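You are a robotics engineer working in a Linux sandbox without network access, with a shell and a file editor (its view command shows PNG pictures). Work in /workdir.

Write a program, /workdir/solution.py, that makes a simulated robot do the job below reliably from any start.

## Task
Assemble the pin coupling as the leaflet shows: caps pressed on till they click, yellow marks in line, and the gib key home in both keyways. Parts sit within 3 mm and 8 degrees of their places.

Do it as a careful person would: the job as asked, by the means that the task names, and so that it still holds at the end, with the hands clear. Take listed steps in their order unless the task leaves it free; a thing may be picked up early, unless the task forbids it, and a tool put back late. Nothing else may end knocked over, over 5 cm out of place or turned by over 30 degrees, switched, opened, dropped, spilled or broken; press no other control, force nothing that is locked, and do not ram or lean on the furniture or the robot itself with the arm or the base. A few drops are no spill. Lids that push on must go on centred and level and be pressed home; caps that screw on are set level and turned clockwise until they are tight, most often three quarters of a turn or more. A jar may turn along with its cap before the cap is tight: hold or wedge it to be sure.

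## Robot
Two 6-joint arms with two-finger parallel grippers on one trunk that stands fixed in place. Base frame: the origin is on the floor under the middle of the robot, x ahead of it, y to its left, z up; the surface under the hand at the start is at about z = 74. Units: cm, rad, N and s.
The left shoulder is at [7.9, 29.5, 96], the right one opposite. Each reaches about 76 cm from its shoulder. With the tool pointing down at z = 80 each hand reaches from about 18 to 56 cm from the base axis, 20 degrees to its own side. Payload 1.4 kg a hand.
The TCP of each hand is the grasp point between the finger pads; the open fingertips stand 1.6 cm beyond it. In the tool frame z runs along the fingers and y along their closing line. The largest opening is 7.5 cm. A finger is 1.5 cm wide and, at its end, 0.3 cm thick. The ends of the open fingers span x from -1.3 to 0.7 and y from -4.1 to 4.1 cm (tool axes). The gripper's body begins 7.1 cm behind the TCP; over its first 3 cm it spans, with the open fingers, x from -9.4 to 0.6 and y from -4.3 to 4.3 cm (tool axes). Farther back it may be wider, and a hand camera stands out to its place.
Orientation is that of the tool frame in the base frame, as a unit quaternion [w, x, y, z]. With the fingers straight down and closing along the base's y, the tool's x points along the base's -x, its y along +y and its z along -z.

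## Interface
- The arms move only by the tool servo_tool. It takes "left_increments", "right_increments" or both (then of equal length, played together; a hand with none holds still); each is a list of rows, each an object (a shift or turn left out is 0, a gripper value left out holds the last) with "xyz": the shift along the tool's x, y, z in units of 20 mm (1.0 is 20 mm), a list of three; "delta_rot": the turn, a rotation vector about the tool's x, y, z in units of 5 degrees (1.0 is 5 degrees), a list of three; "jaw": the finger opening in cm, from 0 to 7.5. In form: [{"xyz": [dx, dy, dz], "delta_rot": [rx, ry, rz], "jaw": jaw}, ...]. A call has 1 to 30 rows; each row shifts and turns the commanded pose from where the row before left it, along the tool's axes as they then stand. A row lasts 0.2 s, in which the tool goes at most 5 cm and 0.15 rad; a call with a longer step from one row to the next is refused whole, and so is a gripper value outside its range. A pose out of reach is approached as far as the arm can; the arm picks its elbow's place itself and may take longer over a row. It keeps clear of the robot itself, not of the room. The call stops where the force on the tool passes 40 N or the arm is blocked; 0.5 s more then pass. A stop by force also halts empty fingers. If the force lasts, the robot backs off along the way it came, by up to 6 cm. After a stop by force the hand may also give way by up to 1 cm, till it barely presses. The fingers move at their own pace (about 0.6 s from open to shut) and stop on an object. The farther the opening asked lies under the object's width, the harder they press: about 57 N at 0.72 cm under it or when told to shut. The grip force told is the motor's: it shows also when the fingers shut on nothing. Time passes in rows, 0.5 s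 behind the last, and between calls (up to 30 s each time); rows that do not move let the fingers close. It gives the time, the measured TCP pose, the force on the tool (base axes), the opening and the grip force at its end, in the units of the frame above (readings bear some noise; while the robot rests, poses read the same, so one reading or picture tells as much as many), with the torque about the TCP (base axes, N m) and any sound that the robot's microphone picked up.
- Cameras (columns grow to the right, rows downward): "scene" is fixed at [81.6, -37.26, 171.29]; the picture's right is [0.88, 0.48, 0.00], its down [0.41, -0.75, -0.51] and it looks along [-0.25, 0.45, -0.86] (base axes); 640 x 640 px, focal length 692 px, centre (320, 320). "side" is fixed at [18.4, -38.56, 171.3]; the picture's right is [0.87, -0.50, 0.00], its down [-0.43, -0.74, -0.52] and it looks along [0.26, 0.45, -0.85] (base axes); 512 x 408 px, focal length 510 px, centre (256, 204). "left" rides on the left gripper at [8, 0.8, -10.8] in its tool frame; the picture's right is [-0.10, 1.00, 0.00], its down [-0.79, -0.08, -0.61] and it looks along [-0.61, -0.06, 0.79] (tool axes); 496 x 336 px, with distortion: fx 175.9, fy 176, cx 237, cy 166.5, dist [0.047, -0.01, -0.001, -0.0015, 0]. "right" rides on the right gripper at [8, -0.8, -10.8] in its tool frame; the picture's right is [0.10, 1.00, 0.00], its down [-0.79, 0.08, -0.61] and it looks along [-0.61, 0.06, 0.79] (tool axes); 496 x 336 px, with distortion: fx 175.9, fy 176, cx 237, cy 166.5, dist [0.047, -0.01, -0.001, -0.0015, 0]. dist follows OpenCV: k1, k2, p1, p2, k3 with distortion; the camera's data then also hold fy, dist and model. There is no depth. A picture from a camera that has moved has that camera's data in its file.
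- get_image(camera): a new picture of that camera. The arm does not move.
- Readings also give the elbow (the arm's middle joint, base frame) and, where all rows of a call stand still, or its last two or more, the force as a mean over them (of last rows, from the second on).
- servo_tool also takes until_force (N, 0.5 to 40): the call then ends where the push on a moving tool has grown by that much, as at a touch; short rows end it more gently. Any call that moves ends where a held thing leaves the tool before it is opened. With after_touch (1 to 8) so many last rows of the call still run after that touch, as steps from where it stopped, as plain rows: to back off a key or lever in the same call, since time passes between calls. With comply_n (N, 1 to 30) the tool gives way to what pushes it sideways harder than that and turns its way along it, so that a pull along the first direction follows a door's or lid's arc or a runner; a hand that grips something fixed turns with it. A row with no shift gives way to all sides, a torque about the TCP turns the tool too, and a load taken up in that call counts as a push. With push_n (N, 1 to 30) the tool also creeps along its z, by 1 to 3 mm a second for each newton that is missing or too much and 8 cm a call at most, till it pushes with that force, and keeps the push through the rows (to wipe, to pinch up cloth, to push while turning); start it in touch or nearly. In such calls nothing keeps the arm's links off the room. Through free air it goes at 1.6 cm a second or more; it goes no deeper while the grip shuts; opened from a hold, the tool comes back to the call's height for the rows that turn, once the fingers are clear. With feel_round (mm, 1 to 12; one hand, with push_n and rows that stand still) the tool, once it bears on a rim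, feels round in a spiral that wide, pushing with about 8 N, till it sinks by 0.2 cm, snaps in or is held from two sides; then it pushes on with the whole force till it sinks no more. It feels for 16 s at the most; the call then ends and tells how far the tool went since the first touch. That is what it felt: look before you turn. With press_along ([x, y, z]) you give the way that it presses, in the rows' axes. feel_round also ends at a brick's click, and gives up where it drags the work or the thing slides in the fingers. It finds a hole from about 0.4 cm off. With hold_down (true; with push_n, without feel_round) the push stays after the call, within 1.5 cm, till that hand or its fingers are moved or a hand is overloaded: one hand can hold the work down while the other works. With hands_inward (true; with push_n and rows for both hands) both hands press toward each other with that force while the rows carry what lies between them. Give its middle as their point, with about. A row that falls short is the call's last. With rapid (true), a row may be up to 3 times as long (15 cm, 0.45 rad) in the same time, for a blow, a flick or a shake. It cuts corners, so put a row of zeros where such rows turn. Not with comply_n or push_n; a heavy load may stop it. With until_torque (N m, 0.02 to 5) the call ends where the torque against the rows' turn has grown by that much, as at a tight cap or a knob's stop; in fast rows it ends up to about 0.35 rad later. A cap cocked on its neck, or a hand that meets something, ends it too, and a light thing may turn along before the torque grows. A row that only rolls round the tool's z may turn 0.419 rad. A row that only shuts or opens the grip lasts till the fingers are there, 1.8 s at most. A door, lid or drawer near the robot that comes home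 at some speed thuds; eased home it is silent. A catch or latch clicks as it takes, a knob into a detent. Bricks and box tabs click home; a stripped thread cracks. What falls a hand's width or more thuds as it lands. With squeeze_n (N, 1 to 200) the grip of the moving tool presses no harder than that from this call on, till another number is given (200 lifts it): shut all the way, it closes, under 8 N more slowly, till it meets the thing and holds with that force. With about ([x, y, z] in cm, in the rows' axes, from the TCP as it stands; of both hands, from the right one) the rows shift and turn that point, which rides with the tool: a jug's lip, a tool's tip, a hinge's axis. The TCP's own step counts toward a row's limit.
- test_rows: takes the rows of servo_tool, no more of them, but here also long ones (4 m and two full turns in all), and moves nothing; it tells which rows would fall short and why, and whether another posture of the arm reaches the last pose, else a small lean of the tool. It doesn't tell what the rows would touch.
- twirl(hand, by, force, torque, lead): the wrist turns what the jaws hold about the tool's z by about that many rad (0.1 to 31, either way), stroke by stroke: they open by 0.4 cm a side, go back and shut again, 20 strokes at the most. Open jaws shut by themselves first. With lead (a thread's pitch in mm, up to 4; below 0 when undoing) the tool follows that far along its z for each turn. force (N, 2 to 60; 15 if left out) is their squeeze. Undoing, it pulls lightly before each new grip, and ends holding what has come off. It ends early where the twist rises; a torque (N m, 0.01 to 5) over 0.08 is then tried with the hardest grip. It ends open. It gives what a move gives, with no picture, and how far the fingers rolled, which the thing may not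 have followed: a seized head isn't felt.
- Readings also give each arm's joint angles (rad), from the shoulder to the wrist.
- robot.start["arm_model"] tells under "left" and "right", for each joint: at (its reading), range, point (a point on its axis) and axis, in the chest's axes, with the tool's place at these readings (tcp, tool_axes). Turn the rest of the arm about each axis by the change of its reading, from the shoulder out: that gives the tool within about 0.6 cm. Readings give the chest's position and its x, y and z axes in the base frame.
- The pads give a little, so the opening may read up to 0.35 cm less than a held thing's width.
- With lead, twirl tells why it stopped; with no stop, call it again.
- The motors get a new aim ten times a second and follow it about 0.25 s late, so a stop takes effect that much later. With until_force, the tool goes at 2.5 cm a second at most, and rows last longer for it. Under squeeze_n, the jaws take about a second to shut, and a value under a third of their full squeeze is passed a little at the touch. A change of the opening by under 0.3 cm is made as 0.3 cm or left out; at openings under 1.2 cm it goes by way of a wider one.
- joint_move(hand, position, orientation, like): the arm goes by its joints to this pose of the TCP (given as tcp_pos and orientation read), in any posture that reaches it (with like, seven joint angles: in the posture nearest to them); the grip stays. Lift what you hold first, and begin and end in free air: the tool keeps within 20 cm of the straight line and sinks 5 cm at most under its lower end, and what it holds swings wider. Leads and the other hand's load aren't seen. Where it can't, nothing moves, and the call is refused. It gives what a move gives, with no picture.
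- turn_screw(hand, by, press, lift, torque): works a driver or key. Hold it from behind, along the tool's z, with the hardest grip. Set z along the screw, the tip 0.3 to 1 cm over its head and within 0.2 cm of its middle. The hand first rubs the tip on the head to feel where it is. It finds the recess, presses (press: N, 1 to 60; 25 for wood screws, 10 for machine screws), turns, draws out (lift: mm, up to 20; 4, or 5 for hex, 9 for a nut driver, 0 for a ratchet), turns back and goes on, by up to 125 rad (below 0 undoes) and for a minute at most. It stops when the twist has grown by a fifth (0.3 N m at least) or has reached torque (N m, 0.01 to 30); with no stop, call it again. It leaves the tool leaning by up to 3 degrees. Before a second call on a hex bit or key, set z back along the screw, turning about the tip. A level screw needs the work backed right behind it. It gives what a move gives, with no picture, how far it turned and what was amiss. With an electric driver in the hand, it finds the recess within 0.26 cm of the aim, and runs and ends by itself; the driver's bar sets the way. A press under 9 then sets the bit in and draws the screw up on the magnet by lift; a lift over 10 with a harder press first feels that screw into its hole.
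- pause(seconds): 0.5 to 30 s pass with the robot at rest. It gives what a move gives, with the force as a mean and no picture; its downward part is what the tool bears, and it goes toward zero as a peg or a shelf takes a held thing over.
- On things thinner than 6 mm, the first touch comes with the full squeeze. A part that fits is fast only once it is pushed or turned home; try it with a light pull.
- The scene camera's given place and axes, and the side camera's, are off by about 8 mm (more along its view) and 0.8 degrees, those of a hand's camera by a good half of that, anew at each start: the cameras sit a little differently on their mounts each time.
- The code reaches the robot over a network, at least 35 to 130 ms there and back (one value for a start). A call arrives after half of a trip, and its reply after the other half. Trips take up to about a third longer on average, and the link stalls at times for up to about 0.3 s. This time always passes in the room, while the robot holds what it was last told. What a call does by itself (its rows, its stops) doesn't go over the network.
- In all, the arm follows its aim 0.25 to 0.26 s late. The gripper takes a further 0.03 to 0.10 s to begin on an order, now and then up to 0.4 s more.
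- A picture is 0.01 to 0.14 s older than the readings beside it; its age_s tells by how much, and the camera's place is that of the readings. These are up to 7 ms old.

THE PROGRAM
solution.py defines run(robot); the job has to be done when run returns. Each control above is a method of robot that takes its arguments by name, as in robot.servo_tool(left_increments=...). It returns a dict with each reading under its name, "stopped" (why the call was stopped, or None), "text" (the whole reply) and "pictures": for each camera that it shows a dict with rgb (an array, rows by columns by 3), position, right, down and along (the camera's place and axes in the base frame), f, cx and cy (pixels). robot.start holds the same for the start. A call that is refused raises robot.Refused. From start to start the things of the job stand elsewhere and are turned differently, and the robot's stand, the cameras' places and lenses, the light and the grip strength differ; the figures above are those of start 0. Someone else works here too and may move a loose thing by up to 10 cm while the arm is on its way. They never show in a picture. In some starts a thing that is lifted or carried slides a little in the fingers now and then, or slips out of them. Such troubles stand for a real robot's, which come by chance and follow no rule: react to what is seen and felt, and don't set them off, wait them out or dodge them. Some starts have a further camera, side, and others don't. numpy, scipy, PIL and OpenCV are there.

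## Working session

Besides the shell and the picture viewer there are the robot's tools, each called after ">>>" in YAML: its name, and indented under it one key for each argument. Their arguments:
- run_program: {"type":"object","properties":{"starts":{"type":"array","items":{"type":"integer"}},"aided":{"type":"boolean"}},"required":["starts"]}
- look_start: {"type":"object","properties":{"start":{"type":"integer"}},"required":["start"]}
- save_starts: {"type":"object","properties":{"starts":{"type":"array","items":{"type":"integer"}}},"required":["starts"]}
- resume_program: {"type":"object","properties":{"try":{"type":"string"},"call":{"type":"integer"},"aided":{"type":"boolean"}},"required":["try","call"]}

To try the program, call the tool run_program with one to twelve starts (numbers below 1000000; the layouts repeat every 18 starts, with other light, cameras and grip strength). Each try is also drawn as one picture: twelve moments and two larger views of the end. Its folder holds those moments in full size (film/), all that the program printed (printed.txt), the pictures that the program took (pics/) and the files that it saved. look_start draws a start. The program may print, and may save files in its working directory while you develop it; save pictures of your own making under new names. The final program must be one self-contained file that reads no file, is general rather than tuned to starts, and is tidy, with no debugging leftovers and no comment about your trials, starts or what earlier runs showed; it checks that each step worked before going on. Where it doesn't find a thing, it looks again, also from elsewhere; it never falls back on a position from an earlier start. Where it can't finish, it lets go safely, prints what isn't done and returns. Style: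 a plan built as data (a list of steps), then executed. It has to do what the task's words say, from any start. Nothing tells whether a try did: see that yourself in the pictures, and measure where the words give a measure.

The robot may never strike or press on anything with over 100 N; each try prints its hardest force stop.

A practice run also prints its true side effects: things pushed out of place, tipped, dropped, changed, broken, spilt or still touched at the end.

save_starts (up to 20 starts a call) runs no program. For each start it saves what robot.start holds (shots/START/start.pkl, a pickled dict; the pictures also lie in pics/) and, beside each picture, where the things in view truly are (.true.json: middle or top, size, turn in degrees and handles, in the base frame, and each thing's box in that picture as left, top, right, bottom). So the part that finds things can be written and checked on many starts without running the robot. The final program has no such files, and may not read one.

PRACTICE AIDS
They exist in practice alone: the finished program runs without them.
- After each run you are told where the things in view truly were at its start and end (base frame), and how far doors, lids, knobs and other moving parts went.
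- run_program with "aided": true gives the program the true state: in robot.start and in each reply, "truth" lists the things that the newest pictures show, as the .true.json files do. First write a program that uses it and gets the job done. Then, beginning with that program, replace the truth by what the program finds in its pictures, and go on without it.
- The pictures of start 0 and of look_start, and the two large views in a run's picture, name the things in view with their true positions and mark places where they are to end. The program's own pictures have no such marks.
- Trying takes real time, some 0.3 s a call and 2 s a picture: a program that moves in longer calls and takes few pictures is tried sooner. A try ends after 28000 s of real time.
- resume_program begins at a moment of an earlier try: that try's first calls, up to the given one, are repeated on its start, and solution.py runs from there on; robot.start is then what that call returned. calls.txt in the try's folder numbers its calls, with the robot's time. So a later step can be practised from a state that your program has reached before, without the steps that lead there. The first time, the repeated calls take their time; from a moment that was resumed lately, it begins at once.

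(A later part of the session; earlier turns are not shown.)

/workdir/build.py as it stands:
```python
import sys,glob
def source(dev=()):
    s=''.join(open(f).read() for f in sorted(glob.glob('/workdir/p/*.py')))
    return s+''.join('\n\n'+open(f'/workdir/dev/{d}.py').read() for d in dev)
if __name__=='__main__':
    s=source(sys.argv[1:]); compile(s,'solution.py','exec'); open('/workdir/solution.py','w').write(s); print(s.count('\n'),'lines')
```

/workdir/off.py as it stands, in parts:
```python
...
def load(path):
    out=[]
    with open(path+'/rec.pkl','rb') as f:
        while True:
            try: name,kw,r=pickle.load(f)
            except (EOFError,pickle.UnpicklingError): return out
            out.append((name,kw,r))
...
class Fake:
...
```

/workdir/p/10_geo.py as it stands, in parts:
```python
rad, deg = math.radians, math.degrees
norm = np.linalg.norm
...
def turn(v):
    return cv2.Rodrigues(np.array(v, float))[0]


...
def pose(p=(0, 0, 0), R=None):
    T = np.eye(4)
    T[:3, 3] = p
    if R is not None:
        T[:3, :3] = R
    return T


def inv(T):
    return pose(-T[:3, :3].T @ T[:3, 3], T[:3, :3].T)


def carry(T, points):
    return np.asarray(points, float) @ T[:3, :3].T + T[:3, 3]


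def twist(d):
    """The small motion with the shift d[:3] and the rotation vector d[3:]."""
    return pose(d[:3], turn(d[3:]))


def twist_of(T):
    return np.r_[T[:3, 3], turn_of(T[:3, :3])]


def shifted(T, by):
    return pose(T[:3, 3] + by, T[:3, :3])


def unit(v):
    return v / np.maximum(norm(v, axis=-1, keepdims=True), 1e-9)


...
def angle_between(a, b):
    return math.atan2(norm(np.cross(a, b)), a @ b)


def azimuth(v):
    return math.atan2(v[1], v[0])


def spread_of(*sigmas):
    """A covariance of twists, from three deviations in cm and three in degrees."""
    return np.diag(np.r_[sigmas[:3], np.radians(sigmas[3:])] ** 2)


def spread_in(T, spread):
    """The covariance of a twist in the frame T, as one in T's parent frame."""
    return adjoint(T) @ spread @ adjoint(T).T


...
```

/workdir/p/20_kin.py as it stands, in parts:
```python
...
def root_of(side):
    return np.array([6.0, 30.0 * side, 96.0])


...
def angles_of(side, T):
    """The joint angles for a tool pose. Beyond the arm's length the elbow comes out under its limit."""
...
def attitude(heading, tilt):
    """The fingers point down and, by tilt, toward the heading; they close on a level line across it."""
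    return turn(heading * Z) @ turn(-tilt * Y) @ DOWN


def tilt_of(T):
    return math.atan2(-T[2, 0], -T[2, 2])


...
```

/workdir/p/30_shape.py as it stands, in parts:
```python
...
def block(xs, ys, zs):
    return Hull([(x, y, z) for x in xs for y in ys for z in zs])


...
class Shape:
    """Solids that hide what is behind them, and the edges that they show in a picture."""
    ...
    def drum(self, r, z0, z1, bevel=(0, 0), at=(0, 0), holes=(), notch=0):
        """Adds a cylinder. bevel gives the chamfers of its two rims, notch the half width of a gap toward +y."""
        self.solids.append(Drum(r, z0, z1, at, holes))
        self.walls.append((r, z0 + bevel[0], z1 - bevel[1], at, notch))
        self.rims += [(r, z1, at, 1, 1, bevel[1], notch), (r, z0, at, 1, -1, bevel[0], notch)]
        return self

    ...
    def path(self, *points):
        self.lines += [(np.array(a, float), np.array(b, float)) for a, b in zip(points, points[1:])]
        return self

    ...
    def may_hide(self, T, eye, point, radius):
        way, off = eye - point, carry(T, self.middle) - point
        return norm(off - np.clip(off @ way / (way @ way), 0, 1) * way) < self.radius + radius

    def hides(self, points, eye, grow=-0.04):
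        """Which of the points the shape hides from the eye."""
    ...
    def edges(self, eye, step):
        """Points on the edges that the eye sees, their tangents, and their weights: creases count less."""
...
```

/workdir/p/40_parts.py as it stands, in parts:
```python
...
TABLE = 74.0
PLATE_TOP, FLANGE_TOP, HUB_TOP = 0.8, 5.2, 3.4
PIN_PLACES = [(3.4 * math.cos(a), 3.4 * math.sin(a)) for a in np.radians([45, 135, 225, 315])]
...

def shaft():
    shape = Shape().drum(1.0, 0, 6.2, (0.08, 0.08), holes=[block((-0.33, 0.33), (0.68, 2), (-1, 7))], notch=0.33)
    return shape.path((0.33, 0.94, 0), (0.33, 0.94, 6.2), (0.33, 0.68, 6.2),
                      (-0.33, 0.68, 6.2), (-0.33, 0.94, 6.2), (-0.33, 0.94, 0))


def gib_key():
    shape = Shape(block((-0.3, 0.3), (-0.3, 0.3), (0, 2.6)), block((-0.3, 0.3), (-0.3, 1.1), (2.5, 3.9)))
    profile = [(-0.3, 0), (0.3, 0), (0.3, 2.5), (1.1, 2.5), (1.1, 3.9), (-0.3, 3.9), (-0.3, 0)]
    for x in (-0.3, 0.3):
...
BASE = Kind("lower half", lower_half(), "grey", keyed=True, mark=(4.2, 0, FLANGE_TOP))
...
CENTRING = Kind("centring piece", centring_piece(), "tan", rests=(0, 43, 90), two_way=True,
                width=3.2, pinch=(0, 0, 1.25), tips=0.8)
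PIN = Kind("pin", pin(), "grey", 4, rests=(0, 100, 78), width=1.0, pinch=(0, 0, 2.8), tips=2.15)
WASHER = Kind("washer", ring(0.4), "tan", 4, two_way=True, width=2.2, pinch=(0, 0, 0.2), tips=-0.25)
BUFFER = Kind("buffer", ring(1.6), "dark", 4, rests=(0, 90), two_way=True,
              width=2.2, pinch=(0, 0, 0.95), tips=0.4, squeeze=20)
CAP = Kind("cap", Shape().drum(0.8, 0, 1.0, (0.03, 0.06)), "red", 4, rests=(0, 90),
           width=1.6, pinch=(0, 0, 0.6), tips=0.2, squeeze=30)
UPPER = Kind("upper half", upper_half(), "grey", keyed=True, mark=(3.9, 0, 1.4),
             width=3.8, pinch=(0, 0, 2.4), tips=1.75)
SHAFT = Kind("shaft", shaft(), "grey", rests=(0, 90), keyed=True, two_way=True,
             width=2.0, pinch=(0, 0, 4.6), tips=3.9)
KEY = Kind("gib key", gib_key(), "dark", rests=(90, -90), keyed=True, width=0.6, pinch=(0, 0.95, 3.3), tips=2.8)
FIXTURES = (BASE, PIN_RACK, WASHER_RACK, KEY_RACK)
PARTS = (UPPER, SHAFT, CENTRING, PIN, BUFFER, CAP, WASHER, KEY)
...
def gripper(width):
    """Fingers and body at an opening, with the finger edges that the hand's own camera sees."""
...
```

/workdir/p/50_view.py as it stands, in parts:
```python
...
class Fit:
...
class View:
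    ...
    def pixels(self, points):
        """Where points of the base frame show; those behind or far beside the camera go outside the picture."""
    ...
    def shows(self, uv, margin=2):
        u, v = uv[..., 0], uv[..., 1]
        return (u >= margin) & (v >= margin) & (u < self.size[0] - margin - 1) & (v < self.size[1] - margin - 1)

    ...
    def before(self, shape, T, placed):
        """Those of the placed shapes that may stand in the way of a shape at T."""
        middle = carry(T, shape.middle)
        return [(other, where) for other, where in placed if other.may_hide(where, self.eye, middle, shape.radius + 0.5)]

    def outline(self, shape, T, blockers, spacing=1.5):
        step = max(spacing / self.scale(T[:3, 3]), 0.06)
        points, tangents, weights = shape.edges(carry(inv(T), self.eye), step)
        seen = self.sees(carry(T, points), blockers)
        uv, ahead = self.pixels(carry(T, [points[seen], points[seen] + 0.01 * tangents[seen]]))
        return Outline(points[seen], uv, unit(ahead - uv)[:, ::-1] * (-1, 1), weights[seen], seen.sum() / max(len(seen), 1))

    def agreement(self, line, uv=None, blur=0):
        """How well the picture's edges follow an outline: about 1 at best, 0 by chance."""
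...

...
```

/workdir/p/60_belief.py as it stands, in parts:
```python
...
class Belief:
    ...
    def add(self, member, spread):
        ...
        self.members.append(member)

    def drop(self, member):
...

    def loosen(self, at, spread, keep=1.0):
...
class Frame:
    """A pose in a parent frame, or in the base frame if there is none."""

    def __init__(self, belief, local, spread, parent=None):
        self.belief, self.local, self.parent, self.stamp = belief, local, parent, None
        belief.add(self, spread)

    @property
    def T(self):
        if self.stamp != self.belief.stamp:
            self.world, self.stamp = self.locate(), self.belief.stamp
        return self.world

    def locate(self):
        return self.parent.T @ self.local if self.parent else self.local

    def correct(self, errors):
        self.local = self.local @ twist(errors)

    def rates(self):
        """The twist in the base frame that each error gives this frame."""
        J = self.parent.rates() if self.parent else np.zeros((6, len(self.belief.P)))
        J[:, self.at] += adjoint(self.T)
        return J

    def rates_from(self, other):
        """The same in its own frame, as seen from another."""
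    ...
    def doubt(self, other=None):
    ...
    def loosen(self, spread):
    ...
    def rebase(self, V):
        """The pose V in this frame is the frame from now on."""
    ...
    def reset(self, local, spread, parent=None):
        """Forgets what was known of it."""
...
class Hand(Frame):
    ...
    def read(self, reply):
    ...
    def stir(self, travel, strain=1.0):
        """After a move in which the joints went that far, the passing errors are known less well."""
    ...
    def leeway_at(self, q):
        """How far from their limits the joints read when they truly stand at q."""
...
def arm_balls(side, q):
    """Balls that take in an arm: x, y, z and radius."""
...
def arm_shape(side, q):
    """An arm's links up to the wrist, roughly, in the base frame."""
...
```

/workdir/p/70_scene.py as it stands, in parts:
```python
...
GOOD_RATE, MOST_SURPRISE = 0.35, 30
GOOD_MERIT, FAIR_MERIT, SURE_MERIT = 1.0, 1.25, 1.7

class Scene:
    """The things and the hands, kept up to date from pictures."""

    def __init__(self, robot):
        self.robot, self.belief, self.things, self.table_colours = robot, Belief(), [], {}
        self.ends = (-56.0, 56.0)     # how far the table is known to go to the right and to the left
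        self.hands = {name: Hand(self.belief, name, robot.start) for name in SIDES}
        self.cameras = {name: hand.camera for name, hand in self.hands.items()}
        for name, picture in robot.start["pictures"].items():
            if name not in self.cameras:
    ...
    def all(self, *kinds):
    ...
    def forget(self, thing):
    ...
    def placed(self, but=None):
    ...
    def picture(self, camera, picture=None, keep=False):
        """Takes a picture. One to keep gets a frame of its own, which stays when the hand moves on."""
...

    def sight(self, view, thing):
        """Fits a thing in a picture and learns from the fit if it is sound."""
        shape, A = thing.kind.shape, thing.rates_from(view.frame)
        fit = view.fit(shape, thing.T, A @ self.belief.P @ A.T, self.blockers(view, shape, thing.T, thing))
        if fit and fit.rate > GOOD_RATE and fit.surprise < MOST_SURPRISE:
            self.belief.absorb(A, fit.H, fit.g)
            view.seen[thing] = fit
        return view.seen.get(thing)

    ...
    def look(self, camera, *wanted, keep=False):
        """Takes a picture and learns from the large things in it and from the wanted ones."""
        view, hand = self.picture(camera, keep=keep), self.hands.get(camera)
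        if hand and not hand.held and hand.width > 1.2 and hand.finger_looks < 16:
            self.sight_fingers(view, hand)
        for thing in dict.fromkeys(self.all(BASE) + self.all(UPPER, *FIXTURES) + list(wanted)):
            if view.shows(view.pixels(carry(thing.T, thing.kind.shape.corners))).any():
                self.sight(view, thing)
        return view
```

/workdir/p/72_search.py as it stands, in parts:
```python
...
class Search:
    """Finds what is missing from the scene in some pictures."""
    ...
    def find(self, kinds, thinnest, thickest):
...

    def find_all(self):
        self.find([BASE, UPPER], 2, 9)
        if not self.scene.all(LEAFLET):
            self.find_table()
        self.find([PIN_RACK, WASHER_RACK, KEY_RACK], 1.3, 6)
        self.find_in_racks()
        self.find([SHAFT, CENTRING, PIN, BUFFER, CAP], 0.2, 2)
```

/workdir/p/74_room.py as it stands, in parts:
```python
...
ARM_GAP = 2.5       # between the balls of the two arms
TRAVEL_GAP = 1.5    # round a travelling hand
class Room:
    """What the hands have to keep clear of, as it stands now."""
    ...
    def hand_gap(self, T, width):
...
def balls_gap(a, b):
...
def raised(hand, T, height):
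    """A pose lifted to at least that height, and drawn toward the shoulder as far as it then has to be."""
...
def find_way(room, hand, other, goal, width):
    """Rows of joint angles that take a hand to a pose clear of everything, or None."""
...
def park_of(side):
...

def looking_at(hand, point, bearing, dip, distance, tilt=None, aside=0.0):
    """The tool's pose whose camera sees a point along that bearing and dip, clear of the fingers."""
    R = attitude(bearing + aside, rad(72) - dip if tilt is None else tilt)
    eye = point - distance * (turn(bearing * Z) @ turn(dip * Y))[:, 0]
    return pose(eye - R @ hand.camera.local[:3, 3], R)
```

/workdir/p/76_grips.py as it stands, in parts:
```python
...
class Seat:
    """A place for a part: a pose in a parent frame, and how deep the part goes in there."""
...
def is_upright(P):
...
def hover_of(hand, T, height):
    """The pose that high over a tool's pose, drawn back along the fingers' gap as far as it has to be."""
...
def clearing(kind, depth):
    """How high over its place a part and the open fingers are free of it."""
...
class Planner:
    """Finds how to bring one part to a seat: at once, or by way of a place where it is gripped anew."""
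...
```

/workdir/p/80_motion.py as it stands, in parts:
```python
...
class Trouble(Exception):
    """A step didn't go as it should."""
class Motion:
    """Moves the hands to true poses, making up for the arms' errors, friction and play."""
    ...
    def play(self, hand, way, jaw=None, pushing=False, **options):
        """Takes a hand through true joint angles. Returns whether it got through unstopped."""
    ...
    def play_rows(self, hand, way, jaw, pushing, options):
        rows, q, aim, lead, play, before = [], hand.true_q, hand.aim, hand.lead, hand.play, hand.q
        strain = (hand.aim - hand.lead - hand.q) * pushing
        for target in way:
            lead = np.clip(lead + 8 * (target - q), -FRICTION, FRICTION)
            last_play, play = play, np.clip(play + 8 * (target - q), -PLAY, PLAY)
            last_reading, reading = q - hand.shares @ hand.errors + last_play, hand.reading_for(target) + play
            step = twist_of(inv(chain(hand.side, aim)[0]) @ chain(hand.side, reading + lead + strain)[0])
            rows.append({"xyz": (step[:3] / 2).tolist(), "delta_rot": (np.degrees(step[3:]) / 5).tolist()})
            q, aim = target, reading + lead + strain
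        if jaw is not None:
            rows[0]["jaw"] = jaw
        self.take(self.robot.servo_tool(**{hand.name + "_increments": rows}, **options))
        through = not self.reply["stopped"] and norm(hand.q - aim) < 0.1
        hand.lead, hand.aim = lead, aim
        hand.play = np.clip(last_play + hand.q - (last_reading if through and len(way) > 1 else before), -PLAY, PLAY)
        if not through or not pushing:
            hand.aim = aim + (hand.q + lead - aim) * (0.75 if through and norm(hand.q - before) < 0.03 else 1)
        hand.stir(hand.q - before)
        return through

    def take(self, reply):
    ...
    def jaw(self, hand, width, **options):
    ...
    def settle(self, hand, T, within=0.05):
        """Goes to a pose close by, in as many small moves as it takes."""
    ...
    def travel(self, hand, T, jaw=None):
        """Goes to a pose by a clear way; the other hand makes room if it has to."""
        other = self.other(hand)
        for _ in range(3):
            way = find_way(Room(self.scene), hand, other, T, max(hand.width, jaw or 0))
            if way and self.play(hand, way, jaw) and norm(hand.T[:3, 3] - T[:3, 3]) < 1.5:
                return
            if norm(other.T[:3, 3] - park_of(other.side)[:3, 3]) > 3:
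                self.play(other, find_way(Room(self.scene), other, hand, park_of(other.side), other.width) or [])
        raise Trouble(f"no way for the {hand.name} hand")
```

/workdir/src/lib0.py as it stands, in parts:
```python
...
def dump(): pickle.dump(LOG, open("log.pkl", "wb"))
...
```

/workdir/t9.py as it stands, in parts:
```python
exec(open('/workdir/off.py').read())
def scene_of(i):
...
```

```bash
cd /workdir && python3 - <<'E'
def sub(f,a,b):
    s=open(f).read(); assert s.count(a)==1,(f,a,s.count(a)); open(f,'w').write(s.replace(a,b))
sub('p/80_motion.py','''        hand.stir(hand.q - before)
        return through
''','''        hand.stir(hand.q - before, 4 if pushing else 1)
        if hand.held and not hand.grips(hand.held.kind):
            self.scene.forget(hand.held)
            lost, hand.held = hand.held, None
            raise Trouble(f"the {lost.kind.name} left the fingers")
        return through
''')
sub('p/60_belief.py','''    @property
    def shape(self):
        return gripper(round(self.width, 2))
''','''    @property
    def shape(self):
        return gripper(round(self.width, 2))

    def grips(self, kind):
        return 0.7 * kind.width - 0.3 < self.width < kind.width + 0.3

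    def allow_slip(self, shift, angle):
        """The held part may have slid and turned between the pads."""
        self.held.loosen(spread_in(inv(self.held.local), spread_of(shift, 0.1 * shift, shift, 0.1 * angle, angle, 0.1 * angle)))
''')
sub('p/70_scene.py','''    def sight(self, view, thing):
        """Fits a thing in a picture and learns from the fit if it is sound."""
        shape, A = thing.kind.shape, thing.rates_from(view.frame)
        fit = view.fit(shape, thing.T, A @ self.belief.P @ A.T, self.blockers(view, shape, thing.T, thing))
        if fit and fit.rate > GOOD_RATE and fit.surprise < MOST_SURPRISE:
''','''    def sight(self, view, thing, most_surprise=MOST_SURPRISE):
        """Fits a thing in a picture and learns from the fit if it is sound."""
        shape, A = thing.kind.shape, thing.rates_from(view.frame)
        fit = view.fit(shape, thing.T, A @ self.belief.P @ A.T, self.blockers(view, shape, thing.T, thing))
        if fit and fit.rate > GOOD_RATE and fit.surprise < most_surprise:
''')
sub('p/70_scene.py','''        for thing in dict.fromkeys(self.all(BASE) + self.all(UPPER, *FIXTURES) + list(wanted)):
''','''        if hand and hand.held and not self.sight(view, hand.held, 12):
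            hand.allow_slip(0.3, 6)
        for thing in dict.fromkeys(self.all(BASE) + self.all(UPPER, *FIXTURES) + list(wanted)):
''')
sub('p/70_scene.py','''            if view.shows(view.pixels(carry(thing.T, thing.kind.shape.corners))).any():
''','''            if thing not in view.seen and view.shows(view.pixels(carry(thing.T, thing.kind.shape.corners))).any():
''')
sub('p/72_search.py','''    def find_all(self):
        self.find([BASE, UPPER], 2, 9)
''','''    def worth(self, thing):
        """The mean merit of a known thing in the pictures, and how much that counts."""
        merits, weights = np.array([self.merit(view, thing.kind, view.seen[thing].seen if thing in view.seen else thing.T, thing)
                                    for view in self.views]).T
        return merits @ weights / (weights.sum() + 1e-6), weights.sum()

    def review(self, things):
        """Forgets those of some things that the pictures show not to be there."""
        for thing in things:
            merit, weight = self.worth(thing)
            if weight > 0.3 and merit < POOR_MERIT:
                self.scene.forget(thing)
                self.masks.clear()
            elif weight > 0.3:
                thing.merit = merit

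    def find_turn(self, shaft):
        """Looks for the keyway all round a shaft."""
        poses = [shaft.T @ pose(R=turn(rad(yaw) * Z)) for yaw in range(0, 360, 6)]
        scores = np.zeros(len(poses))
        for view in self.views:
            if shaft in view.seen:
                seen, blockers = view.seen[shaft].seen @ inv(shaft.T), self.scene.blockers(view, SHAFT.shape, shaft.T, shaft)
                for i, T in enumerate(poses):
                    line = view.outline(KEYWAY, seen @ T, blockers, 1.0)
                    scores[i] += len(line.uv) and (view.agreement(line) - 0.3) * line.weights.sum()
        if scores.max() > 3:
            shaft.rebase(inv(shaft.T) @ poses[scores.argmax()])
            shaft.loosen(spread_of(0, 0, 0, 0, 0, 6))
            shaft.turn_known = True

    def find_all(self):
        self.find([BASE, UPPER], 2, 9)
''')
sub('p/70_scene.py','GOOD_MERIT, FAIR_MERIT, SURE_MERIT = 1.0, 1.25, 1.7','POOR_MERIT, GOOD_MERIT, FAIR_MERIT, SURE_MERIT = 0.6, 1.0, 1.25, 1.7')
sub('p/40_parts.py','''def shaft():
    shape = Shape().drum(1.0, 0, 6.2, (0.08, 0.08), holes=[block((-0.33, 0.33), (0.68, 2), (-1, 7))], notch=0.33)
    return shape.path((0.33, 0.94, 0), (0.33, 0.94, 6.2), (0.33, 0.68, 6.2),
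                      (-0.33, 0.68, 6.2), (-0.33, 0.94, 6.2), (-0.33, 0.94, 0))
''','''def shaft():
    shape = Shape().drum(1.0, 0, 6.2, (0.08, 0.08), holes=[block((-0.33, 0.33), (0.68, 2), (-1, 7))], notch=0.33)
    return with_keyway(shape)


def with_keyway(shape):
    return shape.path((0.33, 0.94, 0), (0.33, 0.94, 6.2), (0.33, 0.68, 6.2),
                      (-0.33, 0.68, 6.2), (-0.33, 0.94, 6.2), (-0.33, 0.94, 0))
''')
sub('p/40_parts.py','''FIXTURES = (''','''KEYWAY = with_keyway(Shape(*SHAFT.shape.solids))
FIXTURES = (''')
sub('p/74_room.py','''

def looking_at(hand, point, bearing, dip, distance, tilt=None, aside=0.0):
    """The tool's pose whose camera sees a point along that bearing and dip, clear of the fingers."""
    R = attitude(bearing + aside, rad(72) - dip if tilt is None else tilt)
    eye = point - distance * (turn(bearing * Z) @ turn(dip * Y))[:, 0]
    return pose(eye - R @ hand.camera.local[:3, 3], R)
''','')
E
cat > p/84_lookout.py <<'E'


# ---------------------------------------------------------------- looking round

SURVEY = ((0, 0), (-10, 20), (10, 18), (8, 40), (-8, 40))     # from the lower half, to each hand's own side
CAMERA_DIP = rad(52.4)     # of a hand's camera with the fingers straight down


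def way_of(bearing, dip):
    return np.array([math.cos(bearing) * math.cos(dip), math.sin(bearing) * math.cos(dip), -math.sin(dip)])


def looking_at(hand, point, bearing, dip, distance, over=rad(20), aside=0.0):
    """The tool's pose whose camera sees a point along a bearing and dip, that far off the line to the fingers."""
    R = attitude(bearing + aside, CAMERA_DIP + over - dip)
    return pose(point - distance * way_of(bearing, dip) - R @ hand.camera.local[:3, 3], R)


class Lookout:
    """Takes the cameras to where they see what is needed."""

    def __init__(self, scene, motion):
        self.scene, self.motion = scene, motion
        self.fixed = [name for name in scene.cameras if name not in scene.hands]

    def first_look(self):
        pictures = self.scene.robot.start["pictures"]
        views = [self.scene.picture(name, pictures[name]) for name in self.fixed + list(self.scene.hands) if name in pictures]
        Search(self.scene, views).find([BASE, UPPER], 2, 9)

    def go_and_see(self, hand, point, swing=0.0):
        """Takes a hand's camera to a point. Returns whether there was a place to see it from."""
        room, bearing = Room(self.scene), azimuth(point - root_of(hand.side)) + swing
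        for dip, distance in ((50, 27), (42, 30), (60, 25), (35, 34), (70, 24)):
            T = looking_at(hand, point, bearing, rad(dip), distance)
            if hand.leeway_at(angles_of(hand.side, T)) > 0.1 and room.hand_gap(T, 7.5) > 2 and T[2, 3] > TABLE + 13:
                self.motion.travel(hand, T, jaw=7.5)
                return True
        return False

    def search(self, stops, swing=0.0):
        """Looks at some points, each with a hand, and brings the scene up to date."""
        scene, kept = self.scene, []
        try:
            for hand, point in stops:
                if not hand.held and self.go_and_see(hand, point, swing):
                    kept.append(scene.look(hand.name, *scene.near(point, 15), keep=True))
            for hand in scene.hands.values():
                self.motion.park(hand)
            search = Search(scene, [scene.look(name, *scene.things) for name in self.fixed] + kept)
            search.review([thing for thing in scene.things if thing.state == "loose"])
            search.find_all()
        finally:
            for view in kept:
                scene.belief.drop(view.frame)

    def survey(self, swing=0.0):
        x, y = self.scene.all(BASE)[0].T[:2, 3] if self.scene.all(BASE) else (50, 0)
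        self.search([(hand, np.array([x + dx, y + dy * hand.side, TABLE + 2]))
                     for hand in self.scene.hands.values() for dx, dy in SURVEY], swing * 1)

    def watch(self, hand, tool):
        """Brings the other hand's camera to where it sees the held part from another side, with the tool at that pose."""
        other, room, part = self.motion.other(hand), Room(self.scene), hand.held
        P, q = tool @ part.local, angles_of(hand.side, tool)
        point = carry(P, part.kind.shape.middle)
        ray = unit(point - (tool @ hand.camera.local)[:3, 3])
        balls = np.vstack([arm_balls(hand.side, q), arm_balls(hand.side, hand.true_q)])
        blockers = [(hand.shape, tool), (arm_shape(hand.side, q), pose())] + self.scene.placed(part)

        def worth(eye):
            points = carry(P, part.kind.shape.edges(carry(inv(P), eye), 0.25)[0])
            seen = np.ones(len(points), bool)
            for shape, T in blockers:
                if shape.may_hide(T, eye, point, part.kind.shape.radius):
                    seen &= ~shape.hides(carry(inv(T), points), carry(inv(T), eye), shape.slack)
            return seen.mean() * (1.05 - (unit(point - eye) @ ray) ** 2)

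        def is_free(q, gap):
            return other.leeway_at(q) > 0.08 and balls_gap(arm_balls(other.side, q), balls) > gap

        ways = [(worth(point - 22 * way_of(bearing, dip)), bearing, dip)
                for bearing in np.radians(np.arange(0, 360, 15)) for dip in np.radians([20, 32, 45, 60])]
        options = sorted([(score / distance, bearing, dip, distance) for score, bearing, dip in ways
                          for distance in (17, 20, 24, 29, 35)], reverse=True)
        eye, along = other.camera.T[:3, 3], carry(inv(other.camera.T), point)
        in_view = abs(along[0]) < along[2] and -0.7 < along[1] / along[2] < 0.2 and is_free(other.true_q, ARM_GAP)
        blockers.append((other.shape, other.T))
        present = in_view * worth(eye) / norm(point - eye)
        for score, bearing, dip, distance in options:
            if 0.7 * score <= present:
                return
            for over, aside in np.radians([(12, 35), (12, -35), (24, 0), (24, 25), (24, -25), (0, 42), (0, -42)]):
                T = looking_at(other, point, bearing, dip, distance, over, aside)
                if is_free(angles_of(other.side, T), ARM_GAP + 1) and room.hand_gap(T, other.width) > TRAVEL_GAP:
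                    way = find_way(room, other, hand, T, other.width)
                    if way:
                        self.motion.play(other, way)
                        return
E
cat > p/88_work.py <<'E'


# ---------------------------------------------------------------- taking parts and putting them in

TOUCH_FORCE = 10.0


def centred(kind, grip):
    """A part's pose in the tool frame once the pads have squared and centred it."""
    R = turn(np.cross(grip[:3, 2], unit(grip[:3, 2] * (1, 0, 1)))) @ grip[:3, :3]
    if kind is KEY:
        R = turn(np.cross(R[:, 0], np.sign(R[1, 0]) * Y)) @ R
    return pose(carry(grip, kind.pinch) * (1, 0, 1) - R @ kind.pinch, R)


class Worker:
    def __init__(self, robot):
        self.scene = Scene(robot)
        self.motion = Motion(robot, self.scene)
        self.lookout = Lookout(self.scene, self.motion)

    # ---- taking

    def confirm(self, hand, thing):
        """Looks at a part that the hand has come to, and at what stands round it."""
        scene = self.scene
        near = [other for other in scene.near(thing.middle, 9) if other.state == "loose"]
        view = scene.look(hand.name, thing, *near)
        search = Search(scene, [view])
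        if not thing.turn_known:
            search.find_turn(thing)
        if thing not in view.seen or search.worth(thing)[0] < GOOD_MERIT:
            scene.forget(thing)
            raise Trouble(f"the {thing.kind.name} isn't where it was")
        return view

    def pick(self, thing, stance):
        hand, kind, motion = stance.hand, thing.kind, self.motion
        height = clearing(kind, thing.depth)
        motion.travel(hand, hover_of(hand, stance.tool(thing.T), height), jaw=max(stance.opening, kind.width + 2))
        known = thing.turn_known
        self.confirm(hand, thing)
        if not known:
            return
        motion.line(hand, hover_of(hand, stance.tool(thing.T), height - 0.8), jaw=stance.opening)
        self.confirm(hand, thing)
        motion.line(hand, stance.tool(thing.T), step=0.6, until_force=TOUCH_FORCE + 5)
        self.scene.look(hand.name, thing)
        motion.settle(hand, stance.tool(thing.T), 0.08)
        motion.jaw(hand, 0, squeeze_n=kind.squeeze)
        if not hand.grips(kind):
            motion.jaw(hand, stance.opening)
            motion.line(hand, hover_of(hand, hand.T, height))
            self.scene.forget(thing)
            raise Trouble(f"the fingers missed the {kind.name}")
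        thing.rebase(stance.variant)
        spin = deg(math.sqrt(thing.doubt(hand)[5, 5])) if kind is not KEY else 0.5
        grip = centred(kind, inv(hand.T) @ thing.T)
        thing.reset(grip, spread_of(0.02, 0.02, 0.02, 0.3, 0.3, spin + 0.5), hand)
        hand.held, thing.state = thing, "held"
        hand.allow_slip(0.08, 1.5)
        self.scene.look(hand.name, thing)
        motion.line(hand, shifted(hand.T, (thing.depth + 0.4) * Z), step=0.6)
        motion.line(hand, raised(hand, hand.T, hand.T[2, 3] + 2))

    # ---- putting in

    def observe(self, hand, seat, thing):
        """Looks at a part and its seat with both hands' cameras."""
        if hand.held:
            hand.allow_slip(0.02, 0.4)
        wanted = [seat.parent] * bool(seat.parent) + [thing]
        watchers = [hand, self.motion.other(hand)] if seat.depth else [hand]
        return [self.scene.look(watcher.name, *wanted) for watcher in watchers]

    def offset(self, thing, seat):
        """A part's pose in its seat's frame, as a twist."""
        return twist_of(inv(seat.T) @ thing.T)

    def put(self, hand, seat, force):
        thing, motion = hand.held, self.motion
        stance = Planner(self.scene, thing).put(hand, thing.local, seat)
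        if not stance:
            raise Trouble(f"no room to put the {thing.kind.name} in")
        thing.rebase(pose())

        def tool(height):
            return seat.T @ pose(height * Z) @ stance.variant @ inv(thing.local)

        hover = hover_of(hand, tool(0), clearing(thing.kind, seat.depth))
        motion.travel(hand, hover)
        if seat.depth:
            self.lookout.watch(hand, tool(seat.depth))
        self.observe(hand, seat, thing)
        for attempt in range(3):
            for _ in range(4):
                motion.settle(hand, tool(seat.depth + 0.3))
                self.observe(hand, seat, thing)
                if not seat.depth or norm(self.offset(thing, seat)[:2]) < 0.06:
                    break
            motion.line(hand, tool(-0.1 - force / 20), step=0.25, pushing=True, until_force=force)
            hand.allow_slip(0.05, 2)
            self.observe(hand, seat, thing)
            if self.offset(thing, seat)[2] < 0.2:
                break
            motion.line(hand, tool(seat.depth + 0.6), step=0.6)
        else:
            raise Trouble(f"the {thing.kind.name} doesn't go in")
        motion.line(hand, hand.T)
        hand.held, thing.state, thing.depth = None, "loose", seat.depth
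        motion.jaw(hand, stance.opening)
        thing.rebase(inv(stance.variant))
        thing.reset(seat.local, spread_of(0.05, 0.05, 0.1, 1, 1, 3), seat.parent)
        motion.line(hand, shifted(hand.T, 1.0 * Z), step=0.5)
        motion.line(hand, hover_of(hand, hand.T, clearing(thing.kind, seat.depth) - 1) , step=0.8)
        views = self.observe(hand, seat, thing)
        return Search(self.scene, views).worth(thing)

    # ---- whole steps

    def choose(self, kind, seat):
        """The loose part of a kind that is easiest to bring to a seat, and its route."""
        parts = [thing for thing in self.scene.all(kind) if thing.state == "loose"]
        parts.sort(key=lambda thing: (thing.merit < FAIR_MERIT, not is_upright(thing.T), norm(thing.middle - seat.T[:3, 3])))
        for thing in parts:
            route = Planner(self.scene, thing).route(seat)
            if route:
                return thing, route
        return None, None

    def fit_part(self, kind, seat, force):
        """Brings a part of a kind into a seat and returns it."""
        searches = 0
        for _ in range(8):
            thing, route = self.choose(kind, seat)
            if not thing:
                if searches == 2:
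                    break
                self.lookout.survey(swing=(0.0, 0.5)[searches])
                searches += 1
                continue
            _, stance, to = route
            try:
                self.pick(thing, stance)
                if stance.hand.held:
                    self.put(stance.hand, to, force if to is seat else TOUCH_FORCE)
                    if to is seat:
                        thing.state = "seated"
                        return thing
            except Trouble as trouble:
                print(trouble)
                if stance.hand.held:
                    raise
        raise Trouble(f"no {kind.name} could be put in")
E
cat > p/90_plan.py <<'E'


# ---------------------------------------------------------------- the plan

@dataclass
class Step:
    name: str
    kind: Kind
    on: str          # the step whose part carries it
    at: tuple        # its place in that part's frame
    depth: float     # how far it goes in
    force: float = TOUCH_FORCE


def build_plan(base):
    """The leaflet's steps. Of four like places the ones farthest from the robot come first."""
    places = list(enumerate(sorted(PIN_PLACES, key=lambda at: -carry(base.T, (*at, 0))[0]), 1))
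    return [Step("centring piece", CENTRING, "lower half", (0, 0, FLANGE_TOP - 0.6), 0.6),
            *[Step(f"pin {i}", PIN, "lower half", (*at, FLANGE_TOP - 1.4), 1.4) for i, at in places],
            *[Step(f"washer {i}", WASHER, f"pin {i}", (0, 0, 1.8), 2.7) for i, _ in places],
            *[Step(f"buffer {i}", BUFFER, f"pin {i}", (0, 0, 2.2), 2.3) for i, _ in places],
            *[Step(f"cap {i}", CAP, f"pin {i}", (0, 0, 3.8), 0.7, 25) for i, _ in places],
            Step("upper half", UPPER, "lower half", (0, 0, FLANGE_TOP + 1.0), 2.4),
            Step("shaft", SHAFT, "upper half", (0, 0, 0.6), 2.8),
            Step("gib key", KEY, "upper half", (0, 1.0, HUB_TOP - 2.5), 2.5)]


def work(robot):
    worker = Worker(robot)
    worker.lookout.first_look()
    worker.lookout.survey()
    base = worker.scene.all(BASE)[0]
    done = {"lower half": base}
    for step in build_plan(base):
        done[step.name] = worker.fit_part(step.kind, Seat(done[step.on], pose(step.at), step.depth), step.force)
        print("done:", step.name)
    for hand in worker.scene.hands.values():
        worker.motion.park(hand)


def run(robot):
    work(robot)
E
python3 - <<'E'
def sub(f,a,b):
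    s=open(f).read(); assert s.count(a)==1,(f,a,s.count(a)); open(f,'w').write(s.replace(a,b))
sub('/workdir/p/80_motion.py','''            if norm(other.T[:3, 3] - park_of(other.side)[:3, 3]) > 3:
                self.play(other, find_way(Room(self.scene), other, hand, park_of(other.side), other.width) or [])
        raise Trouble(f"no way for the {hand.name} hand")
''','''            self.park(other)
        raise Trouble(f"no way for the {hand.name} hand")

    def park(self, hand):
        if norm(hand.T[:3, 3] - park_of(hand.side)[:3, 3]) > 3:
            self.play(hand, find_way(Room(self.scene), hand, self.other(hand), park_of(hand.side), hand.width) or [])
''')
E
cat > dev/log.py <<'E'
LOG = open("log.txt", "a") if "OFFLINE" not in globals() else sys.stdout
DEV = {}
def log(*a):
    r = DEV["robot"]
    print(f"[{r.n} {r.clock:.0f}s]", *a, file=LOG, flush=True)
def _wrap(cls, name, before=None, after=None):
    f = getattr(cls, name)
    def g(self, *a, **k):
        if before: before(self, *a, **k)
        r = f(self, *a, **k)
        if after: after(self, r, *a, **k)
        return r
    setattr(cls, name, g)
def _sig(t, o): return np.sqrt(np.diag(t.doubt(o)))[:3] * 10
_wrap(Worker, "pick", before=lambda s, t, st: log("PICK", t.kind.name, t.T[:3, 3], st.hand.name, "tilt", round(deg(tilt_of(st.tool(t.T)))), "head", round(deg(azimuth(st.tool(t.T)[:3, 1])) - 90), "open", round(st.opening, 2), "cost", round(st.cost, 1)),
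      after=lambda s, r, t, st: log(" picked w", st.hand.width, "F", st.hand.squeeze, "grip err mm/deg", twist_of(inv(st.grip) @ t.local) * ([10] * 3 + [57.3] * 3) if st.hand.held else None))
_wrap(Worker, "put", before=lambda s, h, seat, *a: log("PUT", h.held.kind.name, seat.T[:3, 3], seat.depth), after=lambda s, r, *a: log(" put ->", r))
_wrap(Worker, "confirm", after=lambda s, v, h, t: log("  confirm", t.T[:3, 3], "rate", round(v.seen[t].rate, 2), "sur", round(v.seen[t].surprise, 1), "sig", _sig(t, h)))
def _obs(s, views, h, seat, t):
    o = inv(seat.T) @ t.T
    log("  obs off", seat.T[:3, :3] @ o[:3, 3] * 10, "lean", round(deg(angle_between(o[:3, 2], Z)), 1), ("yaw %.1f" % deg(azimuth(o[:3, 0]))) * t.kind.keyed, "sig", _sig(t, seat.parent),
        " | ".join(" ".join(f"{x.kind.name[:3]}:{f.rate:.2f}/{f.surprise:.0f}" for x, f in v.seen.items() if x in (t, seat.parent) or x.kind is BASE) for v in views))
_wrap(Worker, "observe", after=_obs)
def _take(s, _, r):
    extra = [l for l in r["text"].split("\n") if not l.split(":")[0].strip() in r and l.strip()]
    if r["stopped"] or "sound" in r["text"] or "hear" in r["text"]: log("   STOP", r["stopped"], extra[:4])
_wrap(Motion, "take", after=_take)
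_wrap(Motion, "line", after=lambda s, r, h, T, **k: k.get("pushing") and log("  pushed", r, "F", h.force, "left mm", (h.T[:3, 3] - T[:3, 3]) * 10))
_wrap(Lookout, "watch", after=lambda s, r, h, T: log("  watch from", s.motion.other(h).camera.T[:3, 3] - T[:3, 3], "tilt", round(deg(tilt_of(T))), "head", round(deg(azimuth(T[:3, 1])) - 90)))
_wrap(Lookout, "search", after=lambda s, r, *a, **k: log("SEARCHED", [(t.kind.name[:6], t.T[:2, 3].round().astype(int).tolist(), round(float(t.merit), 1)) for t in s.scene.things]))
_wrap(Scene, "forget", before=lambda s, t: log("   forget", t.kind.name, t.T[:3, 3]))
_init = Trouble.__init__
Trouble.__init__ = lambda s, *a: (_init(s, *a), log("   TROUBLE", *a))[0]
_run = run
def run(robot):
    DEV["robot"] = robot = Recorder(robot) if "OFFLINE" not in globals() else robot
    try:
        _run(robot)
    except Exception as e:
        if type(e).__name__ == "End": raise
        log(traceback.format_exc()); print("EXC", repr(e))
E
cat > dev/rec.py <<'E'
import pickle, time, traceback, sys
np.set_printoptions(precision=2, suppress=True, linewidth=200)
class Recorder:
    def __init__(s, robot):
        s.robot, s.Refused, s.start, s.f = robot, robot.Refused, robot.start, open("rec.pkl", "wb")
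        s.n, s.clock = 0, 0
        s.put("start", {}, robot.start)
    def put(s, name, kw, r):
        r = dict(r)
        s.clock = r.get("clock", s.clock)
        if r.get("pictures"):
            r["pictures"] = {c: {**p, "rgb": cv2.imencode(".png", p["rgb"], [cv2.IMWRITE_PNG_COMPRESSION, 1])[1]} for c, p in r["pictures"].items()}
        pickle.dump((name, kw, r), s.f); s.f.flush()
    def __getattr__(s, name):
        def call(**kw):
            s.n += 1
            try:
                r = getattr(s.robot, name)(**kw)
            except s.Refused as e:
                s.put(name, kw, {"refused": str(e)}); raise
            s.put(name, kw, r)
            return r
        return call
E
python3 - <<'E'
exec(open('/workdir/off.py').read())
rec=load('/workdir/runs/007_start19')
for n,k,r in rec[1:4]: print(n,repr(r.get('text'))[:1500], list(r))
E
df -h /workdir | tail -1; du -sh runs/007_start19/*
```

```text
servo_tool "clock: 4.5\nleft_tcp_pos: [32.8, 32.85, 98.31]\nleft_orientation: [0.075, 0.016, 0.997, -0.002]\nleft_ft_force: [1.4, 0.5, 0.8]\nleft_ft_torque: [0.01, 0.03, 0.01]\nleft_grip_width: 7.5\nleft_finger_force: 0.0\nleft_joint angles: [-0.098, 0.019, 0.0, 1.778, 1.196, 1.55, -0.129]\nleft_elbow: [8.51, 30.18, 122.4]\nright_tcp_pos: [31.9, -10.21, 97.67]\nright_orientation: [0.003, -0.003, 1.0, -0.001]\nright_ft_force: [-0.2, -0.7, -1.1]\nright_ft_torque: [0.02, -0.03, 0.0]\nright_grip_width: 7.5\nright_finger_force: 0.1\nright_joint angles: [0.581, 0.344, 0.0, 1.435, 1.36, 1.576, 0.576]\nright_elbow: [15.11, -24.0, 120.91]\nleft joints allow a turn about the tool's z of: [1.92, -2.269]\nchest position: [-0.01, -0.01, 96.0]\nchest axes: [[1.0, 0.0, 0.0], [0.0, 1.0, 0.0], [0.0, 0.0, 1.0]]" ['stopped', 'text', 'clock', 'left_tcp_pos', 'left_orientation', 'left_ft_force',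 'left_ft_torque', 'left_grip_width', 'left_finger_force', 'left_joint angles', 'left_elbow', 'right_tcp_pos', 'right_orientation', 'right_ft_force', 'right_ft_torque', 'right_grip_width', 'right_finger_force', 'right_joint angles', 'right_elbow', "left joints allow a turn about the tool's z of", 'chest position', 'chest axes', 'truth', 'pictures']
servo_tool "clock: 7.0\nleft_tcp_pos: [32.79, 32.85, 98.3]\nleft_orientation: [0.075, 0.016, 0.997, -0.002]\nleft_ft_force: [1.4, 0.4, 0.8]\nleft_ft_torque: [-0.01, 0.02, -0.02]\nleft_grip_width: 7.5\nleft_finger_force: 0.1\nleft_joint angles: [-0.098, 0.019, 0.0, 1.778, 1.196, 1.55, -0.129]\nleft_elbow: [8.51, 30.18, 122.4]\nright_tcp_pos: [32.23, -33.13, 98.55]\nright_orientation: [0.078, 0.017, 0.997, 0.009]\nright_ft_force: [2.1, -0.4, 1.1]\nright_ft_torque: [-0.05, 0.02, -0.04]\nright_grip_width: 7.5\nright_finger_force: 0.1\nright_joint angles: [-0.126, -0.005, 0.0, 1.794, 1.201, 1.536, -0.089]\nright_elbow: [7.78, -30.2, 122.41]\nright joints allow a turn about the tool's z of: [2.269, -2.094]\nchest position: [-0.01, -0.01, 96.0]\nchest axes: [[1.0, 0.0, 0.0], [0.0, 1.0, 0.0], [0.0, 0.0, 1.0]]" ['stopped', 'text', 'clock', 'left_tcp_pos', 'left_orientation', 'left_ft_force', 'left_ft_torque', 'left_grip_width', 'left_finger_force', 'left_joint angles', 'left_elbow', 'right_tcp_pos', 'right_orientation', 'right_ft_force', 'right_ft_torque', 'right_grip_width', 'right_finger_force', 'right_joint angles', 'right_elbow', "right joints allow a turn about the tool's z of", 'chest position', 'chest axes', 'truth', 'pictures']
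servo_tool "clock: 9.9\nleft_tcp_pos: [44.85, 5.85, 88.72]\nleft_orientation: [0.171, 0.269, 0.947, -0.044]\nleft_ft_force: [-3.6, 2.4, 0.2]\nleft_ft_torque: [-0.01, -0.01, 0.05]\nleft_grip_width: 7.5\nleft_finger_force: 0.0\nleft_joint angles: [0.56, 0.593, 0.0, 1.421, 0.77, 1.581, 0.005]\nleft_elbow: [20.19, 21.1, 117.9]\nright_tcp_pos: [32.22, -33.14, 98.55]\nright_orientation: [0.078, 0.017, 0.997, 0.009]\nright_ft_force: [1.8, 0.0, 0.6]\nright_ft_torque: [-0.03, 0.02, -0.07]\nright_grip_width: 7.5\nright_finger_force: 0.1\nright_joint angles: [-0.126, -0.005, 0.0, 1.794, 1.201, 1.536, -0.089]\nright_elbow: [7.78, -30.2, 122.41]\nleft joints allow a turn about the tool's z of: [2.094, -2.094]\nchest position: [-0.01, -0.01, 96.0]\nchest axes: [[1.0, 0.0, 0.0], [0.0, 1.0, 0.0], [0.0, 0.0, 1.0]]" ['stopped', 'text', 'clock', 'left_tcp_pos', 'left_orientation', 'left_ft_force', 'left_ft_torque', 'left_grip_width', 'left_finger_force', 'left_joint angles', 'left_elbow', 'right_tcp_pos', 'right_orientation', 'right_ft_force', 'right_ft_torque', 'right_grip_width', 'right_finger_force', 'right_joint angles', 'right_elbow', "left joints allow a turn about the tool's z of", 'chest position', 'chest axes', 'truth', 'pictures']
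/dev/vda        252G  2.0G   80G   3% /
4.0K	runs/007_start19/calls.txt
2.3M	runs/007_start19/film
932K	runs/007_start19/film.png
4.0K	runs/007_start19/log.txt
4.5M	runs/007_start19/pics
0	runs/007_start19/printed.txt
4.6M	runs/007_start19/rec.pkl
64K	runs/007_start19/solution.py
```

```bash
cd /workdir && cat > t10.py <<'E'
"blind dry run: planning and travel only"
src=open('/workdir/t9.py').read().split("if __name__")[0]
exec(src)
import traceback
OFFLINE=True
V='-v' in sys.argv
class Dummy:
    class seen_t(dict):
        def __contains__(s,k): return True
        def __missing__(s,k): return Fit(k.T,k.T,0,0,1,0)
    def __init__(s): s.seen=Dummy.seen_t()
def dry(i):
    S=scene_of(i); rob=Fake(S.robot.start); S.robot=rob; rob.n=0; rob.clock=0; rob.pics=0
    st=rob.servo_tool
    def servo(**kw):
        r=st(**kw); rob.n+=1; rob.clock=r['clock']; r['text']=''; r['stopped']=None
        for n,h in S.hands.items():
            if r[n+'_grip_width']==0:
                t=min(S.near(h.T[:3,3],6),key=lambda t:norm(carry(t.T,t.kind.pinch)-h.T[:3,3])); r[n+'_grip_width']=rob.r[n+'_grip_width']=t.kind.width
        return r
    rob.servo_tool=servo
    W=Worker.__new__(Worker); W.scene=S; W.motion=Motion(rob,S); W.lookout=Lookout(S,W.motion)
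    def look(*a,**k): rob.pics+=1; return Dummy()
    S.look=look; Search.worth=lambda s,t:(2,1); Lookout.survey=lambda s,swing=0:None
    DEV['robot']=rob
    base=S.all(BASE)[0]; done={'lower half':base}; t0=time.time(); bad=[]
    for step in build_plan(base):
        seat=Seat(done[step.on],pose(step.at),step.depth)
        try: done[step.name]=W.fit_part(step.kind,seat,step.force)
        except Trouble as e:
            bad.append(f'{step.name}: {e}')
            for h in S.hands.values():
                if h.held: S.forget(h.held); h.held=None
            t=S.add(step.kind,seat.local,spread_of(.1,.1,.1,1,1,1),seat.parent); t.state='seated'; done[step.name]=t
    print(i,'cpu',round(time.time()-t0),'sim',round(rob.clock),'calls',rob.n,'pics',rob.pics,bad,flush=True)
DEV={}
if V: exec(open('/workdir/dev/log.py').read())
for i in sys.argv[1:]:
    if i[0]!='-': dry(int(i))
E
python3 t10.py 0 -v 2>&1 | grep -v "obs off\|confirm" | head -70
```

```text
[0 0s] PICK centring piece [64.9 24.8 74. ] left tilt 25 head -10 open 4.6 cost 0.4
[6 7s]  picked w 3.2 F 0.1 grip err mm/deg [ 0.01  0.   -0.02  0.    0.03  0.54]
[6 7s] PUT centring piece [51.03  9.   78.59] 0.6
[8 13s]   watch from [  7.94 -26.63   8.61] tilt 25 head -31
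[25 26s]   pushed True F [-0.2 -1.  -0.1] left mm [-0.12 -0.94 -1.16]
[29 30s]  put -> (2, 1)
[29 30s] PICK pin [50.2 20.8 74. ] left tilt 15 head -8 open 2.4 cost 0.1
[35 36s]  picked w 1.0 F 0.1 grip err mm/deg [ 0.06 -0.   -0.03 -0.    0.02 -0.21]
[35 36s] PUT pin [53.43 11.4  77.79] 1.4
[36 38s]   watch from [  5.4  -28.77   7.2 ] tilt 15 head -15
[38 41s]   pushed True F [-0.2 -1.  -0.1] left mm [-0.15 -0.15  0.01]
[42 45s]  put -> (2, 1)
[42 45s] PICK pin [43.5 16.4 74. ] left tilt 15 head -21 open 2.4 cost 0.1
[48 51s]  picked w 1.0 F 0.1 grip err mm/deg [ 0.09  0.   -0.04  0.    0.01  0.51]
[48 51s] PUT pin [53.43  6.59 77.78] 1.4
[51 60s]   watch from [  0.91 -27.3    8.51] tilt 15 head -31
[68 74s]   pushed True F [-0.2 -1.  -0.1] left mm [ 0.26  0.73 -4.65]
[72 78s]  put -> (2, 1)
[72 78s] PICK pin [39.2 22.4 74. ] left tilt 15 head -7 open 2.4 cost 0.1
[78 85s]  picked w 1.0 F 0.1 grip err mm/deg [ 0.09 -0.   -0.05  0.   -0.   -0.05]
[78 85s] PUT pin [48.63 11.4  77.8 ] 1.4
[79 87s]   watch from [  5.71 -32.11   8.49] tilt 15 head -30
[96 101s]   pushed True F [-0.2 -1.  -0.1] left mm [ 0.98  1.16 -1.4 ]
[100 105s]  put -> (2, 1)
[100 105s] PICK pin [37.8 54.5 74. ] left tilt 15 head 44 open 2.4 cost 0.1
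[106 113s]  picked w 1.0 F 0.1 grip err mm/deg [ 0.   -0.   -0.05 -0.    0.03 -0.44]
[106 113s] PUT pin [48.62  6.6  77.79] 1.4
[107 118s]   watch from [  5.62 -27.42   8.5 ] tilt 15 head -45
[124 131s]   pushed True F [-0.2 -1.  -0.1] left mm [ 1.14  1.09 -1.43]
[128 135s]  put -> (2, 1)
[128 135s] PICK washer [46.1 29.5 76. ] left tilt 15 head -3 open 3.6 cost 0.1
[134 142s]  picked w 2.2 F 0.1 grip err mm/deg [ 0.07 -0.   -0.02  0.   -0.01 -0.05]
[134 142s] PUT washer [53.44 11.4  79.59] 2.7
[135 144s]   watch from [  1.01 -31.63   7.8 ] tilt 15 head 15
[139 150s]   pushed True F [-0.2 -1.  -0.1] left mm [ 0.14  0.17 -0.04]
[143 153s]  put -> (2, 1)
[143 153s] PICK washer [46.4 34.3 76. ] left tilt 15 head 12 open 3.6 cost 0.1
[149 160s]  picked w 2.2 F 0.1 grip err mm/deg [ 0.11  0.   -0.   -0.   -0.04  0.51]
[149 160s] PUT washer [53.43  6.59 79.58] 2.7
[150 163s]   watch from [  0.95 -27.33   7.81] tilt 15 head -31
[167 178s]   pushed True F [-0.2 -1.  -0.1] left mm [ 1.12  0.32 -1.49]
[171 181s]  put -> (2, 1)
[171 181s] PICK washer [46.6 39.1 76. ] left tilt 15 head 12 open 3.6 cost 0.1
[177 189s]  picked w 2.2 F 0.1 grip err mm/deg [ 0.05 -0.   -0.02  0.   -0.   -0.19]
[177 189s] PUT washer [48.63 11.4  79.6 ] 2.7
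[178 192s]   watch from [  5.76 -32.14   7.79] tilt 15 head -30
[195 206s]   pushed True F [-0.2 -1.  -0.1] left mm [ 0.99  1.17 -1.39]
[199 210s]  put -> (2, 1)
[199 210s] PICK washer [46.9 43.9 76. ] left tilt 15 head 12 open 3.6 cost 0.1
[205 217s]  picked w 2.2 F 0.1 grip err mm/deg [-0.11  0.   -0.02  0.    0.05  0.58]
[205 217s] PUT washer [48.62  6.59 79.59] 2.7
[206 221s]   watch from [  5.81 -26.84   7.8 ] tilt 15 head 14
[223 235s]   pushed True F [-0.2 -1.  -0.1] left mm [-2.63  0.45 -1.59]
[227 239s]  put -> (2, 1)
[227 239s] PICK buffer [64.2  5.8 74. ] left tilt 40 head -58 open 3.6 cost 0.9
[237 250s]  picked w 2.2 F 0.1 grip err mm/deg [-0.93 -0.   -2.54 -0.    0.24 -0.48]
[237 250s] PUT buffer [53.44 11.39 79.99] 2.3
[238 252s]   watch from [  1.11 -32.22   7.13] tilt 40 head -30
[240 256s]   pushed True F [-0.2 -1.  -0.1] left mm [-0.13  0.    0.05]
[244 259s]  put -> (2, 1)
[244 259s] PICK buffer [59.6 -5.1 74. ] right tilt 33 head 23 open 3.6 cost 0.4
[250 266s]  picked w 2.2 F 0.1 grip err mm/deg [ 0.02  0.   -0.02  0.    0.01  0.63]
[250 266s] PUT buffer [53.43  6.59 79.98] 2.3
[252 270s]   watch from [ 1.03 27.5   8.42] tilt 33 head 14
[257 276s]   pushed True F [0.4 0.1 0.6] left mm [-0.21 -0.17 -4.94]
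[261 279s]  put -> (2, 1)
[261 279s] PICK buffer [48.1 -9.7 74. ] left tilt 25 head -38 open 3.6 cost 0.3
[268 292s]  picked w 2.2 F 0.1 grip err mm/deg [-0.05 -0.   -0.03 -0.    0.04 -0.62]
[268 292s] PUT buffer [48.63 11.4  80.  ] 2.3
[270 298s]   watch from [  7.9  -26.73   8.52] tilt 25 head -29
```

```bash
cd /workdir && python3 - <<'E'
s=open('dev/log.py').read()
s=s.replace('''_run = run''','''_plan = build_plan
build_plan = lambda base: _plan(base)[:STEPS] if "STEPS" in globals() else _plan(base)
_run = run''')
open('dev/log.py','w').write(s)
E
echo "STEPS = 3" > dev/short.py; python3 build.py rec log short
```

```text
1999 lines
```

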